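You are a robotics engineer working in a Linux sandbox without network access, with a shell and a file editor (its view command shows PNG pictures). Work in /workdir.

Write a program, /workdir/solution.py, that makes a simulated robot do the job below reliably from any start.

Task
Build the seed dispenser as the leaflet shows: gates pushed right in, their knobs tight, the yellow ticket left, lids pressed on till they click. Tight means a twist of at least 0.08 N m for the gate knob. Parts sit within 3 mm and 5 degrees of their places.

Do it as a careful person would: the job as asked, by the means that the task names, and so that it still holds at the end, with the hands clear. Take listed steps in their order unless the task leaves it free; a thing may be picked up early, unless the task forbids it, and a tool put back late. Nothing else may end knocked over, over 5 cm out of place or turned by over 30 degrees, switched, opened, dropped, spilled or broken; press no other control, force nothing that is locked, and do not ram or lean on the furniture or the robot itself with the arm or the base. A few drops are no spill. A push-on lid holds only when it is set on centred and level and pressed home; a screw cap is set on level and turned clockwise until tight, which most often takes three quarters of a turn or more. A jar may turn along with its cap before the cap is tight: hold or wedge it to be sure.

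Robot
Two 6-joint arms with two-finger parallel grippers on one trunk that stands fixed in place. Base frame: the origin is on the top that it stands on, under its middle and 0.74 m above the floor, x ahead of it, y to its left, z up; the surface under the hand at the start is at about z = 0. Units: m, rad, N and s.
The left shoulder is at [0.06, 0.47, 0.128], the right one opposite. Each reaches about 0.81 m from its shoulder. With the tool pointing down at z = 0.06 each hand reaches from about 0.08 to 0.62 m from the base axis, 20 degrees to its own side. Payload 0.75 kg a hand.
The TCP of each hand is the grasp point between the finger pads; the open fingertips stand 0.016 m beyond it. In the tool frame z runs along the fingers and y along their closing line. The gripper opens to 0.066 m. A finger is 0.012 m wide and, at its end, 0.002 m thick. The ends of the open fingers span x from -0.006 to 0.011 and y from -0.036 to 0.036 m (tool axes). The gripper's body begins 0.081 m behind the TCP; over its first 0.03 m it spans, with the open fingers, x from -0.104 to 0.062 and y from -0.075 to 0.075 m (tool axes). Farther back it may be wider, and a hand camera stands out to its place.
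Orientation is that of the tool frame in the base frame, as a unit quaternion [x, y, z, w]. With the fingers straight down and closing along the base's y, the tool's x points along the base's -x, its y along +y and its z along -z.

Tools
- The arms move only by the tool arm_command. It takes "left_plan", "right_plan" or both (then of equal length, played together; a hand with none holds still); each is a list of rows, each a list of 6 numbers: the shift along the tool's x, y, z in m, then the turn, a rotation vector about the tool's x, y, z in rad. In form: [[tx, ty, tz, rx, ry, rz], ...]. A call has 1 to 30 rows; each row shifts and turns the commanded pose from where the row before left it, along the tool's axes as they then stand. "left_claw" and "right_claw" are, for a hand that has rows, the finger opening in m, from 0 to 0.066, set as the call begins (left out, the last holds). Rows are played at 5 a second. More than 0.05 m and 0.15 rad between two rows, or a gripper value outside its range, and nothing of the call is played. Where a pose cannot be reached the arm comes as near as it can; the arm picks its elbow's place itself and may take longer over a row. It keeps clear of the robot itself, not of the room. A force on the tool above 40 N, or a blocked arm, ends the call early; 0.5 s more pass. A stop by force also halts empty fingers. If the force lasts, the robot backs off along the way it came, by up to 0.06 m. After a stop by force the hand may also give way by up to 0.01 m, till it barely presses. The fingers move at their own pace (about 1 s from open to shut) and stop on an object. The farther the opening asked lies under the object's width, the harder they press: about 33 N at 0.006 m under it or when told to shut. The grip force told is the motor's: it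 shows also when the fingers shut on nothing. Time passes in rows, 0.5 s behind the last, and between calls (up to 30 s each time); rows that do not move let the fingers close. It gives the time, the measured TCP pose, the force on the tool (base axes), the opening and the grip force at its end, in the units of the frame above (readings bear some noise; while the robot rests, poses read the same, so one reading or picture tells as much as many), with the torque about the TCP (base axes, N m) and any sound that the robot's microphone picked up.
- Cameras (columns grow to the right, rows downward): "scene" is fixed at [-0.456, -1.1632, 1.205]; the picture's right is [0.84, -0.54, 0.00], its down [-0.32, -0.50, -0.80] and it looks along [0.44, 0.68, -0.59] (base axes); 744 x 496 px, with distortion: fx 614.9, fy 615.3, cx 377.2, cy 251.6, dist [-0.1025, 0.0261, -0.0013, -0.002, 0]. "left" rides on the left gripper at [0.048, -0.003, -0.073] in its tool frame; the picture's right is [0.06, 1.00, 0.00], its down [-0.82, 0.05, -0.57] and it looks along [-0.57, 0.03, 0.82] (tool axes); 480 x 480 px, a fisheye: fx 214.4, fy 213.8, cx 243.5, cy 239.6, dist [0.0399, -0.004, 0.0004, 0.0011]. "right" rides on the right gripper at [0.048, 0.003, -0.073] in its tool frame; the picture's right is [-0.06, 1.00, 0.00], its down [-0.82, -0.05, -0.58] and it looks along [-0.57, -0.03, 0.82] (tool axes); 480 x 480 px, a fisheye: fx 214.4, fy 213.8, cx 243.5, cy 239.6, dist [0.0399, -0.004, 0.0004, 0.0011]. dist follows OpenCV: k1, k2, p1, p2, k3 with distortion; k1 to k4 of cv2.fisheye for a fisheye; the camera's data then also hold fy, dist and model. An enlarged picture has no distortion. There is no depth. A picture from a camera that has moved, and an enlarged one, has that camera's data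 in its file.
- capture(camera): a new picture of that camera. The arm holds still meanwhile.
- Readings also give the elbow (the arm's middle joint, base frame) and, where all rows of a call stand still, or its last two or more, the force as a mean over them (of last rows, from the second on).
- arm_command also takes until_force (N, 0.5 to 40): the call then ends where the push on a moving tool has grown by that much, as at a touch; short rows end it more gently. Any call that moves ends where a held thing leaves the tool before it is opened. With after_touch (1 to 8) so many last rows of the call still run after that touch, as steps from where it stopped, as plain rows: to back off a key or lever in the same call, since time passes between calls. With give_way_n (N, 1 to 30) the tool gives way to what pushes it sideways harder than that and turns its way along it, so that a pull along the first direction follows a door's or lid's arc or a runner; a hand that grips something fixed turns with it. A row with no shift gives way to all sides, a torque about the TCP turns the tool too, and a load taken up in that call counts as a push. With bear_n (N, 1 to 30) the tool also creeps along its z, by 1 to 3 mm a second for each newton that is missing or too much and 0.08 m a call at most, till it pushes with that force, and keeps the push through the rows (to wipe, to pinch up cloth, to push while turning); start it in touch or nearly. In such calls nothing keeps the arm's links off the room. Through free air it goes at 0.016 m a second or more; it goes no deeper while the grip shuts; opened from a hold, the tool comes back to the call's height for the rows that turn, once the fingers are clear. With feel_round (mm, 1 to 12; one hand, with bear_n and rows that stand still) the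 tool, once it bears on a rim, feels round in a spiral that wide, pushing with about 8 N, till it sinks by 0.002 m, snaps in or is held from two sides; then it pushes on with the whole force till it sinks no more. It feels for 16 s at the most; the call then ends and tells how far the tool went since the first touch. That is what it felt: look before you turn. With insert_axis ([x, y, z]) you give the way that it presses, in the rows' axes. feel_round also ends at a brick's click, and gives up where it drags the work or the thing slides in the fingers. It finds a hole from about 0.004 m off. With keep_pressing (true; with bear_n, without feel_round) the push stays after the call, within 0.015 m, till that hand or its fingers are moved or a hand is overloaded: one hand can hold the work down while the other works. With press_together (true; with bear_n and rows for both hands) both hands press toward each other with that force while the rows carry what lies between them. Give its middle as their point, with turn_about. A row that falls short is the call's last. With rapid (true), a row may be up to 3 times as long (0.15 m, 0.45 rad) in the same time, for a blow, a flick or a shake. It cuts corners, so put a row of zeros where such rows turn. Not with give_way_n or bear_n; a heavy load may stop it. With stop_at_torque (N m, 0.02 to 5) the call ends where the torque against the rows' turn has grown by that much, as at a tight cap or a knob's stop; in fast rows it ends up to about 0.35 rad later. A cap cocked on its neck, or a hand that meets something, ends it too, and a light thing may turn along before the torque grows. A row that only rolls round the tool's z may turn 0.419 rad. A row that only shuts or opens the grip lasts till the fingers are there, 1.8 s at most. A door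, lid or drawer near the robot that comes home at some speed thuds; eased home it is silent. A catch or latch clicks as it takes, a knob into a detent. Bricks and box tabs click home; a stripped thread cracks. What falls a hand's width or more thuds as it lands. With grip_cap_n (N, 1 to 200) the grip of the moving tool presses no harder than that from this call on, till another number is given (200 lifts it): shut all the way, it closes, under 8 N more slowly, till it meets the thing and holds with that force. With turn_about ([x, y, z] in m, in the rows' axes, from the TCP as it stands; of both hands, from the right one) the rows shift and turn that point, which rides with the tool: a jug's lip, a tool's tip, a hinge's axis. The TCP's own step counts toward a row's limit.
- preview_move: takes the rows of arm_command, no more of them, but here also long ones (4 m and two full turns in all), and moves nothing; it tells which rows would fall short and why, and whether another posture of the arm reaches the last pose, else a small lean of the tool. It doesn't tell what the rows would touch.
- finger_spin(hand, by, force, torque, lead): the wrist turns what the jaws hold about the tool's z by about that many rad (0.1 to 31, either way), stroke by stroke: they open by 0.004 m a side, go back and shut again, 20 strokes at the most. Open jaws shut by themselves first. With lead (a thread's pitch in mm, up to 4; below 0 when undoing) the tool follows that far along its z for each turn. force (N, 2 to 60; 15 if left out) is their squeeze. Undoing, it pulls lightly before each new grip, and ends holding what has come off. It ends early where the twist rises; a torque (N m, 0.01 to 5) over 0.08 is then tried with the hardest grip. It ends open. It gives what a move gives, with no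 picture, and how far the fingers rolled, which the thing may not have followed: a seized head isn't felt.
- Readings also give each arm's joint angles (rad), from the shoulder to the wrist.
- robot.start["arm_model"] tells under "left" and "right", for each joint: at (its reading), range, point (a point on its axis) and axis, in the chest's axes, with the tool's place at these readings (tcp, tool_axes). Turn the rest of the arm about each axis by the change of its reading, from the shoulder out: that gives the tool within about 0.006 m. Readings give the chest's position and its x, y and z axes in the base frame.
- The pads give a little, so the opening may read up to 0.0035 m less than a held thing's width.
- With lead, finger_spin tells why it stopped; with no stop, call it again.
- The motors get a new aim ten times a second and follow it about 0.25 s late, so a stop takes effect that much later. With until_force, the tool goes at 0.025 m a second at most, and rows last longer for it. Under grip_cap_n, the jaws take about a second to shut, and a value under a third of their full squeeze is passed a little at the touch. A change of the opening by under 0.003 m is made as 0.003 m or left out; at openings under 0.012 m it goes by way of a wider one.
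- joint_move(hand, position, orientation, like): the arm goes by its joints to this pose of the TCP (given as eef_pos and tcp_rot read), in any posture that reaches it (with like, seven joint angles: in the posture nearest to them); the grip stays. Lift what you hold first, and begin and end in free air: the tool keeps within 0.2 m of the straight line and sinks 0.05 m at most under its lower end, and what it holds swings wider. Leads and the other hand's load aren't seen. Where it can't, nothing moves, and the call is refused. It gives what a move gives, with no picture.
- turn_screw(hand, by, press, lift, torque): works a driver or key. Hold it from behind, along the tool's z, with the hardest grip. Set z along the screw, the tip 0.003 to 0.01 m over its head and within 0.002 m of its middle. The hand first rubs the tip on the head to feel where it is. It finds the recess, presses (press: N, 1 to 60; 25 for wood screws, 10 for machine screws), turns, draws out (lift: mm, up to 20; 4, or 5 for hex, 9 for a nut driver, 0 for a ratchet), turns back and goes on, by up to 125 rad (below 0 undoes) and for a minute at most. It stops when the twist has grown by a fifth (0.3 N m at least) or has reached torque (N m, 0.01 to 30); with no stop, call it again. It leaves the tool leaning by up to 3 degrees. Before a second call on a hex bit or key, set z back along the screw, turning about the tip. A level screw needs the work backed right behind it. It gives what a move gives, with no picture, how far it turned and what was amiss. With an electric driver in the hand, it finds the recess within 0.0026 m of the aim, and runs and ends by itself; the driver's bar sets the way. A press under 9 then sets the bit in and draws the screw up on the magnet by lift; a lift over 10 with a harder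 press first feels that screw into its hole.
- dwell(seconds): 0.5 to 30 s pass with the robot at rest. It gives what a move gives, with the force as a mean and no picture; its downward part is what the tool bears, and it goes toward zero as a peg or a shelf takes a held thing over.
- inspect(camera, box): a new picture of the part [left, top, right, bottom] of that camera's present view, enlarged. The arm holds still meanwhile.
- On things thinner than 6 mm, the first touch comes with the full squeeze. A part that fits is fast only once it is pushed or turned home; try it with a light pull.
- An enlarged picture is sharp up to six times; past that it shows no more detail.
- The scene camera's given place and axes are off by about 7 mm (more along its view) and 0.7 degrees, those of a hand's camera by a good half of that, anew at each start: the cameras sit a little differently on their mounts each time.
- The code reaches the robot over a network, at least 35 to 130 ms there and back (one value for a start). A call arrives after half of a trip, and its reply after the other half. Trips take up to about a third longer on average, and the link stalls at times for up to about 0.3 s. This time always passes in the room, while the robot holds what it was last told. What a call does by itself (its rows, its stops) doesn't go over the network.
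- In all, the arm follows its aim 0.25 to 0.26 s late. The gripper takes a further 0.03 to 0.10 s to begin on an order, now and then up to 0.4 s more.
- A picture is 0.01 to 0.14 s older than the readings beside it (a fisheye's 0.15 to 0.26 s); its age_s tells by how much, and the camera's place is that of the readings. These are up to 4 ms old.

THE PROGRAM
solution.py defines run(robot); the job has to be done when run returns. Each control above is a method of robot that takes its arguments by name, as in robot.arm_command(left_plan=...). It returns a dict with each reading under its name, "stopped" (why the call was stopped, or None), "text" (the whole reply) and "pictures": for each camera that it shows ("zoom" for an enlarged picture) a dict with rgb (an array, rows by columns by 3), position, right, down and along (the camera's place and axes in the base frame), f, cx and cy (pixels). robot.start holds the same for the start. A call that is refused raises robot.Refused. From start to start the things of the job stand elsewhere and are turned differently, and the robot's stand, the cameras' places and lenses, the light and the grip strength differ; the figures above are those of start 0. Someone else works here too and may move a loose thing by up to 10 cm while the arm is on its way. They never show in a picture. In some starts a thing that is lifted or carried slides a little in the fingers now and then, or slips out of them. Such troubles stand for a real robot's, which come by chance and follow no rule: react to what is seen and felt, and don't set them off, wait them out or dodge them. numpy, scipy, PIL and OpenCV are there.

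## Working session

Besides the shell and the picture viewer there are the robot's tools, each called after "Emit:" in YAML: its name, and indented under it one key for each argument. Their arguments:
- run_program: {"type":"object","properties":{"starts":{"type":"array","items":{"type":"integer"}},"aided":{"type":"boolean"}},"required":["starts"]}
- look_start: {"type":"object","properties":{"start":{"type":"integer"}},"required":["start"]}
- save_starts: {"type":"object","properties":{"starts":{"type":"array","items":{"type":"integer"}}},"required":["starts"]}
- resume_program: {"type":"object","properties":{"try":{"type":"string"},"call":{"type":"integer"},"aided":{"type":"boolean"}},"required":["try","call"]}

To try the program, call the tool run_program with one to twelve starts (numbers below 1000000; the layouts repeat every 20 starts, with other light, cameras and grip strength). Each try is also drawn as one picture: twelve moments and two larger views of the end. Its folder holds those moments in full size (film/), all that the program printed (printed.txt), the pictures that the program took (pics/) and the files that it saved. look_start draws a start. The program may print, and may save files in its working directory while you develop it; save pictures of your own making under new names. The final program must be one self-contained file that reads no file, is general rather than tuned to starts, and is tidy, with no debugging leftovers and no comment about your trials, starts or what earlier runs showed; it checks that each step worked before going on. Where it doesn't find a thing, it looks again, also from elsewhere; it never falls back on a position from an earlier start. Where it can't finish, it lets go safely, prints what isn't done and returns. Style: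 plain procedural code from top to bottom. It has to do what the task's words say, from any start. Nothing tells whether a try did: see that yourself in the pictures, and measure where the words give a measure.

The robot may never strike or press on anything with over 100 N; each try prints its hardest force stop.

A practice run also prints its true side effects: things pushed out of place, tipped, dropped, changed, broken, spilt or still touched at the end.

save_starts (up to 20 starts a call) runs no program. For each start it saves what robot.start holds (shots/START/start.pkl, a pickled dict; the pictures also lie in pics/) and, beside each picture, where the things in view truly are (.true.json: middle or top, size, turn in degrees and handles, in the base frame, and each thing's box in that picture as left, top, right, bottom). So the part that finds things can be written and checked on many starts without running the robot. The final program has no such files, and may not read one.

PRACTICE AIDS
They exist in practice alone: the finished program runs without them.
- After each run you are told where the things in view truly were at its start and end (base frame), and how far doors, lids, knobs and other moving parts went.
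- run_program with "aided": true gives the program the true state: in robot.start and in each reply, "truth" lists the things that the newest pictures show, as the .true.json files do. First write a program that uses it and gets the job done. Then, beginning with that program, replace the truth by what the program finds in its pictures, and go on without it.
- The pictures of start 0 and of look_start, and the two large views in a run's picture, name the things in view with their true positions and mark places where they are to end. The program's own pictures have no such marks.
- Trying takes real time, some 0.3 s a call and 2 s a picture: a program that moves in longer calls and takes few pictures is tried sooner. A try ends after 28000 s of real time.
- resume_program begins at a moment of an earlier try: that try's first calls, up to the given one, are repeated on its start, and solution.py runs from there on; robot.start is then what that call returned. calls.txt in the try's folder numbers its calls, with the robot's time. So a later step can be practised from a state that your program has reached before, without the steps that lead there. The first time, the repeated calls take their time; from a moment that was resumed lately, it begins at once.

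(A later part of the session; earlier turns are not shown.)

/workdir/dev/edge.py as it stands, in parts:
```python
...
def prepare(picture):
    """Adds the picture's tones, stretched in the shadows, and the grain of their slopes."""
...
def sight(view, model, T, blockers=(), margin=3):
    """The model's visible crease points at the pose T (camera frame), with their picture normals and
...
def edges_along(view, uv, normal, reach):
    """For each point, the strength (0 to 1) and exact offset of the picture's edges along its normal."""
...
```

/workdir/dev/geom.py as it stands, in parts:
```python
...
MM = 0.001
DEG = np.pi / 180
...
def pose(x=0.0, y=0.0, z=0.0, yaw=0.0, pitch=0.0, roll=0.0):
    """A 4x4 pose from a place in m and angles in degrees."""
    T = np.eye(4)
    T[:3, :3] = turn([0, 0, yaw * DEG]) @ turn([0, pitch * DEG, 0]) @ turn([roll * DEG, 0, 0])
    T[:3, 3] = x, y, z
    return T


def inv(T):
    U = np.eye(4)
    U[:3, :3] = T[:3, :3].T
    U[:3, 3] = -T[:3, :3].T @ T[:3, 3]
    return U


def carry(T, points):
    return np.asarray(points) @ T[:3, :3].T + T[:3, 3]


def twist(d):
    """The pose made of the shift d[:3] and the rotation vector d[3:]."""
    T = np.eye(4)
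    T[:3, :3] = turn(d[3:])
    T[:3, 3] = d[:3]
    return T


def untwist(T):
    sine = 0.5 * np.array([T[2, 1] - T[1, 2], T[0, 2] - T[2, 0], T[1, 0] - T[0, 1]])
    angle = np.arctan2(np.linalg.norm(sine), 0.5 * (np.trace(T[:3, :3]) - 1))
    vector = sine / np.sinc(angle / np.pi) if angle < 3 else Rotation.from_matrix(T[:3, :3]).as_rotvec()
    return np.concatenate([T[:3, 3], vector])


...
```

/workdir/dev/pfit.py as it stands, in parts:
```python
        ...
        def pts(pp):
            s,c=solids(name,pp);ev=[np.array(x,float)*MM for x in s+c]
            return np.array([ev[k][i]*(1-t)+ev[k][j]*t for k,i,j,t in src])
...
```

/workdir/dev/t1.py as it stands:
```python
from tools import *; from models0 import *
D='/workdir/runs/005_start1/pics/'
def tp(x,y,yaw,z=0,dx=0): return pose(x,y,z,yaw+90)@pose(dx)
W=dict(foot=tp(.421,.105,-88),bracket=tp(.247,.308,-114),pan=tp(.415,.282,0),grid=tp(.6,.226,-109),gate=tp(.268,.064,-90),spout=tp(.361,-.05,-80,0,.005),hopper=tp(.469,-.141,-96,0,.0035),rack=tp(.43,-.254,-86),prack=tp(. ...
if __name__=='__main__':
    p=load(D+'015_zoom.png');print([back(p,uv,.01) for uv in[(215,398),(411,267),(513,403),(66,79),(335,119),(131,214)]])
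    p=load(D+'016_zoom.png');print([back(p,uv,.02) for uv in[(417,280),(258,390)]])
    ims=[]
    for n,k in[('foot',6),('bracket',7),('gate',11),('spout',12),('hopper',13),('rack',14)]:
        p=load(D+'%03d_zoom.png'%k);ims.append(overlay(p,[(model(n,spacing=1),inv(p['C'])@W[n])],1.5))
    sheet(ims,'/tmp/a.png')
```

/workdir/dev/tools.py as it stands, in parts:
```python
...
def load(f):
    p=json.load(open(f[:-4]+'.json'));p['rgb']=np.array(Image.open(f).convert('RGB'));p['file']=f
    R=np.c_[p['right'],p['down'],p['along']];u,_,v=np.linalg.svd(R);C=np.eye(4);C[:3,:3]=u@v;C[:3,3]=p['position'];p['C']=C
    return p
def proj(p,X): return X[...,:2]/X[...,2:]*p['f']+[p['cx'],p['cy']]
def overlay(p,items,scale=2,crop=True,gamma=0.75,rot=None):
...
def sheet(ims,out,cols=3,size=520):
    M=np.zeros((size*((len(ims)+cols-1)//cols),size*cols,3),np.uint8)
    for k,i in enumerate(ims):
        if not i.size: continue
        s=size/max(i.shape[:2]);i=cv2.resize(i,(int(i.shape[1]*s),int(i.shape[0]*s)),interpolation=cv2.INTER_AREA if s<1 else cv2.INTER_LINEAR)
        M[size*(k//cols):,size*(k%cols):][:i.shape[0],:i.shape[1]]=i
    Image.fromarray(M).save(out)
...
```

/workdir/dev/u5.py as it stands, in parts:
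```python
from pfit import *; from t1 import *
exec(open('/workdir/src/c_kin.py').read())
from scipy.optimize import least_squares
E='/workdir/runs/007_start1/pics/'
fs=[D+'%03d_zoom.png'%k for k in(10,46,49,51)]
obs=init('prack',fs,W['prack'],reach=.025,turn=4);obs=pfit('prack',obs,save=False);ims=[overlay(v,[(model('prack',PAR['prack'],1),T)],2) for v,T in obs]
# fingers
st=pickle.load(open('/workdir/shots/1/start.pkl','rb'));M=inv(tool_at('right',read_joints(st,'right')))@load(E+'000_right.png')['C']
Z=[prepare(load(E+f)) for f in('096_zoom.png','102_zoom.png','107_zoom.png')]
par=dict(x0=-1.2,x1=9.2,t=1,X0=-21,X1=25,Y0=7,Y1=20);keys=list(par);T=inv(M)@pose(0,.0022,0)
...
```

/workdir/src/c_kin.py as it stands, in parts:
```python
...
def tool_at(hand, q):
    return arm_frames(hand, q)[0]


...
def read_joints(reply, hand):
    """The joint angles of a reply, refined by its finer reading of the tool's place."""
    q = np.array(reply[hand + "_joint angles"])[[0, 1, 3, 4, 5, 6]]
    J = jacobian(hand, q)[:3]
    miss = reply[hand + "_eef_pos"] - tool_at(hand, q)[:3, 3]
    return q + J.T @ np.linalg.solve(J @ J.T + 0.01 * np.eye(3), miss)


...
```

View /tmp/a.png

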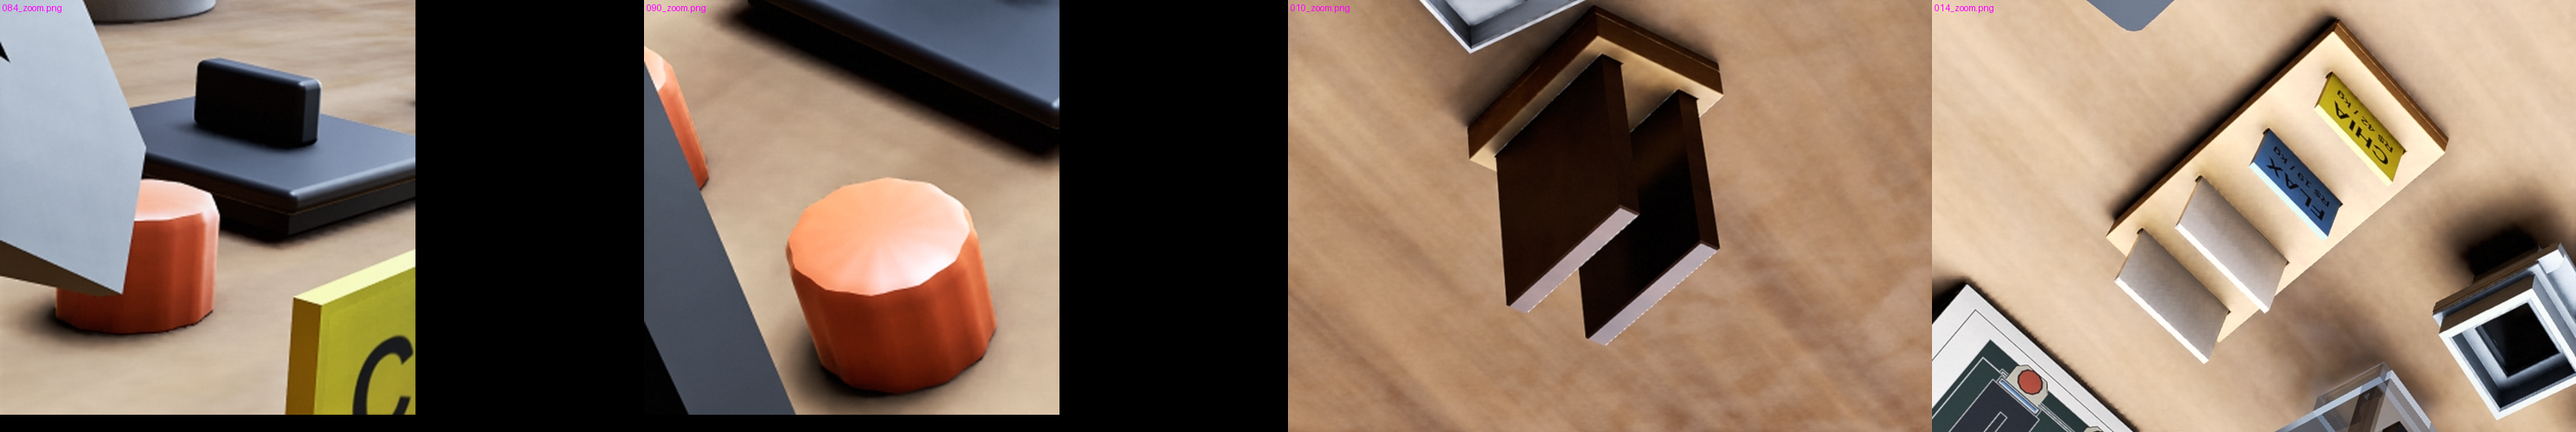

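```bash
cd /workdir/dev; rm /tmp/a.png; sed -i 's/in(10,46,49,51)/in(10,42,44,46)/' u5.py; python u5.py
```

```text
Traceback (most recent call last):
  File "/workdir/dev/u5.py", line 6, in <module>
    obs=init('prack',fs,W['prack'],reach=.025,turn=4);obs=pfit('prack',obs,save=False);ims=[overlay(v,[(model('prack',PAR['prack'],1),T)],2) for v,T in obs]
  File "/workdir/dev/pfit.py", line 32, in init
    r=max([fit([v],m,T,c) for T in sweep(v,m,W,reach,turn,most=3)],key=lambda r:r['match']);r=fit([v],m,r['pose'],c*.3);obs.append([v,inv(v['C'])@r['pose']])
ValueError: max() iterable argument is empty
```

View /tmp/a.png

```text
The path /tmp/a.png does not exist. Please provide a valid path.
```

```bash
cd /workdir/dev; python - <<'E'
from t1 import *
for k in (10,37,39,42,44,46,49,51,53):
    p=load(D+'%03d_zoom.png'%k);print(k,p['position'],proj(p,carry(inv(p['C']),W['prack'][:3,3])))
E
grep -n "turn" edge.py | head
```

```text
10 [0.0485, -0.4168, 0.8305] [387.037 357.776]
37 [0.2352, 0.2795, 0.1983] [403.826 365.415]
39 [0.3965, 0.4303, 0.225] [434.836 430.887]
42 [0.4276, 0.2831, 0.2012] [1320.174 -921.356]
44 [0.4429, 0.405, 0.2898] [244.336 297.969]
46 [0.3134, 0.3475, 0.2242] [246.626 214.404]
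49 [0.3903, 0.5249, 0.249] [301.388 302.94 ]
51 [0.2508, 0.1008, 0.2399] [634.167 613.207]
53 [0.1087, 0.0974, 0.1733] [566.105 483.901]
7:    return points[..., :2] / points[..., 2:] * view["f"] + [view["cx"], view["cy"]]
16:    return view
37:    return {"index": index, "uv": uv, "normal": normal, "weight": length.clip(0, 1),
57:    return strength, offset
62:    return [sight(v, model, inv(v["eye"]) @ T, [(m, inv(v["eye"]) @ U) for m, U in blockers]) for v in views]
68:    return np.vstack([f[0] for f in found]) * weight[:, None], np.vstack([f[1] for f in found]), weight
84:    return power, target
108:    return z, score, H[0]
117:            return {"pose": T, "cov": root @ root.T, "match": 0.0, "score": 0.0, "count": len(J)}
124:    return {"pose": T, "cov": root @ np.linalg.inv(H) @ root.T, "match": match, "count": len(J),
```

```bash
cd /workdir/dev; sed -i 's/in(10,42,44,46)/in(10,44,46,49)/' u5.py; python u5.py
```

```text
prack a=105.3 b=79.6 h=23.5 t=12.0 [0.55 0.56 0.72 0.71]
0.8 {'x0': np.float64(-1.41), 'x1': np.float64(9.61), 't': np.float64(-2.38), 'X0': np.float64(-24.6), 'X1': np.float64(25.46), 'Y0': np.float64(7.29), 'Y1': np.float64(9.36)} [ 0.     2.061 -0.    -0.272 -0.    -0.396]
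0.66 {'x0': np.float64(-0.55), 'x1': np.float64(9.47), 't': np.float64(-0.29), 'X0': np.float64(-24.14), 'X1': np.float64(25.82), 'Y0': np.float64(6.77), 'Y1': np.float64(7.99)} [-0.     1.999  0.    -0.298 -0.    -0.488]
0.86 {'x0': np.float64(-0.66), 'x1': np.float64(9.55), 't': np.float64(-0.24), 'X0': np.float64(-23.72), 'X1': np.float64(25.86), 'Y0': np.float64(6.67), 'Y1': np.float64(7.75)} [-0.     2.019  0.    -0.397  0.    -0.493]
0.8 {'x0': np.float64(-1.43), 'x1': np.float64(9.52), 't': np.float64(0.08), 'X0': np.float64(-23.02), 'X1': np.float64(25.88), 'Y0': np.float64(6.38), 'Y1': np.float64(7.82)} [-0.001  1.974  0.001 -0.382  0.    -0.52 ]
0.72 {'x0': np.float64(-1.25), 'x1': np.float64(9.59), 't': np.float64(-0.15), 'X0': np.float64(-22.13), 'X1': np.float64(25.82), 'Y0': np.float64(6.02), 'Y1': np.float64(8.17)} [-0.001  1.985  0.    -0.505  0.001 -0.545]
0.66 {'x0': np.float64(-1.54), 'x1': np.float64(9.59), 't': np.float64(0.12), 'X0': np.float64(-21.05), 'X1': np.float64(25.74), 'Y0': np.float64(5.59), 'Y1': np.float64(8.47)} [-0.     1.99   0.    -0.439  0.    -0.511]
0.59 {'x0': np.float64(-1.3), 'x1': np.float64(9.62), 't': np.float64(0.04), 'X0': np.float64(-20.62), 'X1': np.float64(25.74), 'Y0': np.float64(5.43), 'Y1': np.float64(8.54)} [-0.     1.994  0.    -0.391  0.    -0.499]
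0.62 {'x0': np.float64(-1.3), 'x1': np.float64(9.62), 't': np.float64(0.0), 'X0': np.float64(-20.39), 'X1': np.float64(25.76), 'Y0': np.float64(5.36), 'Y1': np.float64(8.58)} [-0.     1.993  0.    -0.363  0.    -0.496]
```

View /tmp/a.png

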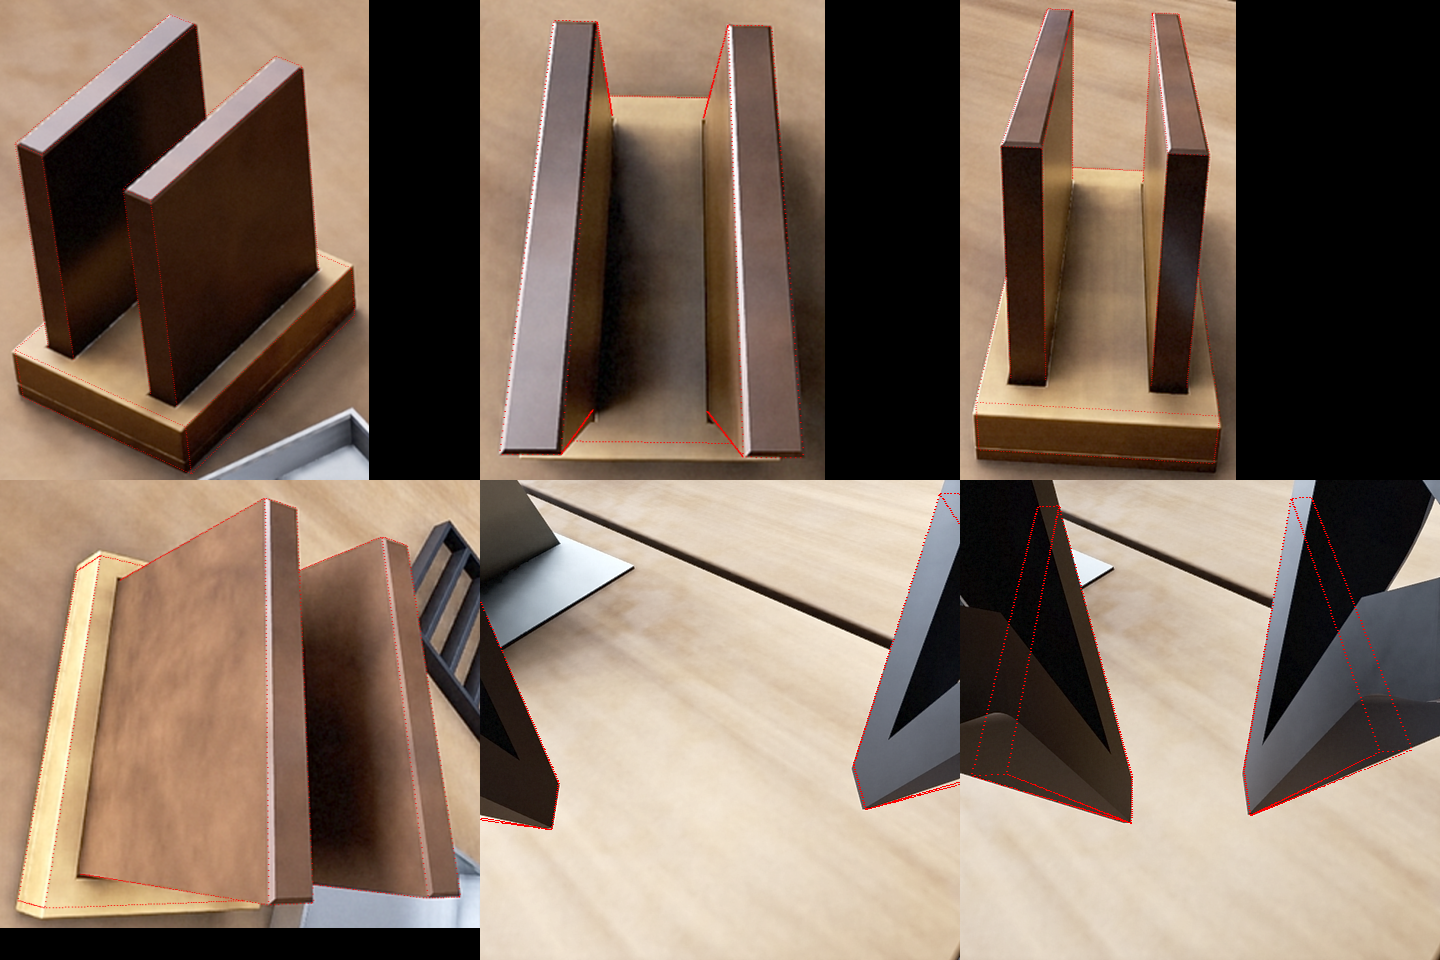

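```bash
cd /workdir/dev; cat > u6.py <<'E'
from pfit import *
exec(open('/workdir/src/c_kin.py').read())
from scipy.optimize import least_squares
E='/workdir/runs/007_start1/pics/'
st=pickle.load(open('/workdir/shots/1/start.pkl','rb'));M=inv(tool_at('right',read_joints(st,'right')))@load(E+'000_right.png')['C']
Z=[prepare(load(E+f)) for f in('096_zoom.png','102_zoom.png','107_zoom.png')];O=(66,45,25)
T=inv(M)@pose(0,.002,0)@twist(np.r_[0,0,0,-.36,0,-.5]*DEG)
P=dict(A=[9.6,0,16],B=[-1.3,0,16],C=[2.3,2.1,-.3],D=[9.3,1,16],b=[-20.4,5.4,-36],a=[20,5,-20],d=[18,12,-10],c=[10,5,-20],e=[-10,5,-30])
obs={('B','b'):[(15,480),(83,480),(154,480)],('D','d'):[(0,181),(0,202),(0,224)],('A','a'):[(0,213),(0,258),(80,260)],('C','c'):[(0,279),(0,349),(79,362)],('C','e'):[(0,428),(53,480),(125,480)]}
def X(p,s,o): return np.array([p[0],s*(o/2+p[1]),p[2]])*MM
for (u,v),px in obs.items():
    def res(x):
        r=[]
        for z,o,uv in zip(Z,O,px):
            a,b=[proj(z,carry(T,X(p,-1,o))) for p in(P[u],[x[0],x[1],P[v][2]])];d=(b-a)/np.linalg.norm(b-a);w=np.array(uv)-a;r.append(d[0]*w[1]-d[1]*w[0])
        return r
    s=least_squares(res,P[v][:2]);P[v][:2]=s.x;print(v,s.x,s.fun)
segs=[('A','B')]+list(obs);free=[(k,i) for k in P for i in range(3) if not(k.islower() and i==2) and (k,i) not in(('A',1),('B',1),('A',2),('B',2),('D',2))]
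def mod(P,o):
    t=np.linspace(.06,.97,24)[:,None];pts=[];tan=[]
    for s in(-1,1):
        for u,v in segs:
            a,b=X(P[u],s,o),X(P[v],s,o);pts.append(a+(b-a)*t);tan.append(np.tile((b-a)/np.linalg.norm(b-a),(24,1)))
    return dict(points=np.vstack(pts),tangents=np.vstack(tan),opaque=np.zeros((0,4,4)))
for width in (4,3,2,1.5,1,1,.8,.8):
    A=[];b=[];Wt=[]
    for v,o in zip(Z,O):
        m=mod(P,o);s=sight(v,m,T)
        stn,off=edges_along(v,s['uv'],s['normal'],12);sc=stn*np.exp(-.5*(off/width)**2);k=sc.argmax(1);r=np.arange(len(k));Jp=[]
        for q,i in free:
            P2={k:list(x) for k,x in P.items()};P2[q][i]+=.01;Jp.append(((mod(P2,o)['points']-m['points'])[s['index']]*s['J'][:,:3]).sum(1)*100)
        A.append(np.c_[np.array(Jp).T,s['J']*[.001,.001,.001,.01,.01,.01]]);b.append(off[r,k]);Wt.append(sc[r,k])
    A=np.vstack(A);b=np.concatenate(b);Wt=np.concatenate(Wt);x=np.linalg.solve(A.T@(A*Wt[:,None])+np.eye(A.shape[1])*3,A.T@(b*Wt))
    for (q,i),d in zip(free,x): P[q][i]+=d
    T=T@twist(x[-6:]*[.001,.001,.001,.01,.01,.01])
print(Wt.mean(),{k:np.round(v,2).tolist() for k,v in P.items()},untwist(M@T)*[1e3,1e3,1e3,57,57,57])
sheet([overlay(v,[(mod(P,o),T)],1,crop=False) for v,o in zip(Z,O)],'/tmp/a.png',3,480)
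E
rm /tmp/a.png; python u6.py
```

```text
b [-15.514   2.966] [-0.836  1.63  -0.804]
d [14.213 13.557] [ 1.078 -1.109  0.325]
a [14.701  5.462] [-2.184  2.011 -0.825]
c [6.466 3.671] [-0.575  0.432 -0.166]
e [-9.747  5.354] [-0.653  1.019 -0.502]
0.8589921 {'A': [8.95, 0.0, 16.0], 'B': [-1.14, 0.0, 16.0], 'C': [2.8, 1.76, -1.69], 'D': [9.0, 1.38, 16.0], 'b': [-19.08, 5.02, -36.0], 'a': [15.97, 3.88, -20.0], 'd': [14.22, 13.14, -10.0], 'c': [6.25, 3.75, -20.0], 'e': [-7.07, 4.57, -30.0]} [-0.119  2.115  1.159 -0.401  0.25  -0.313]
```

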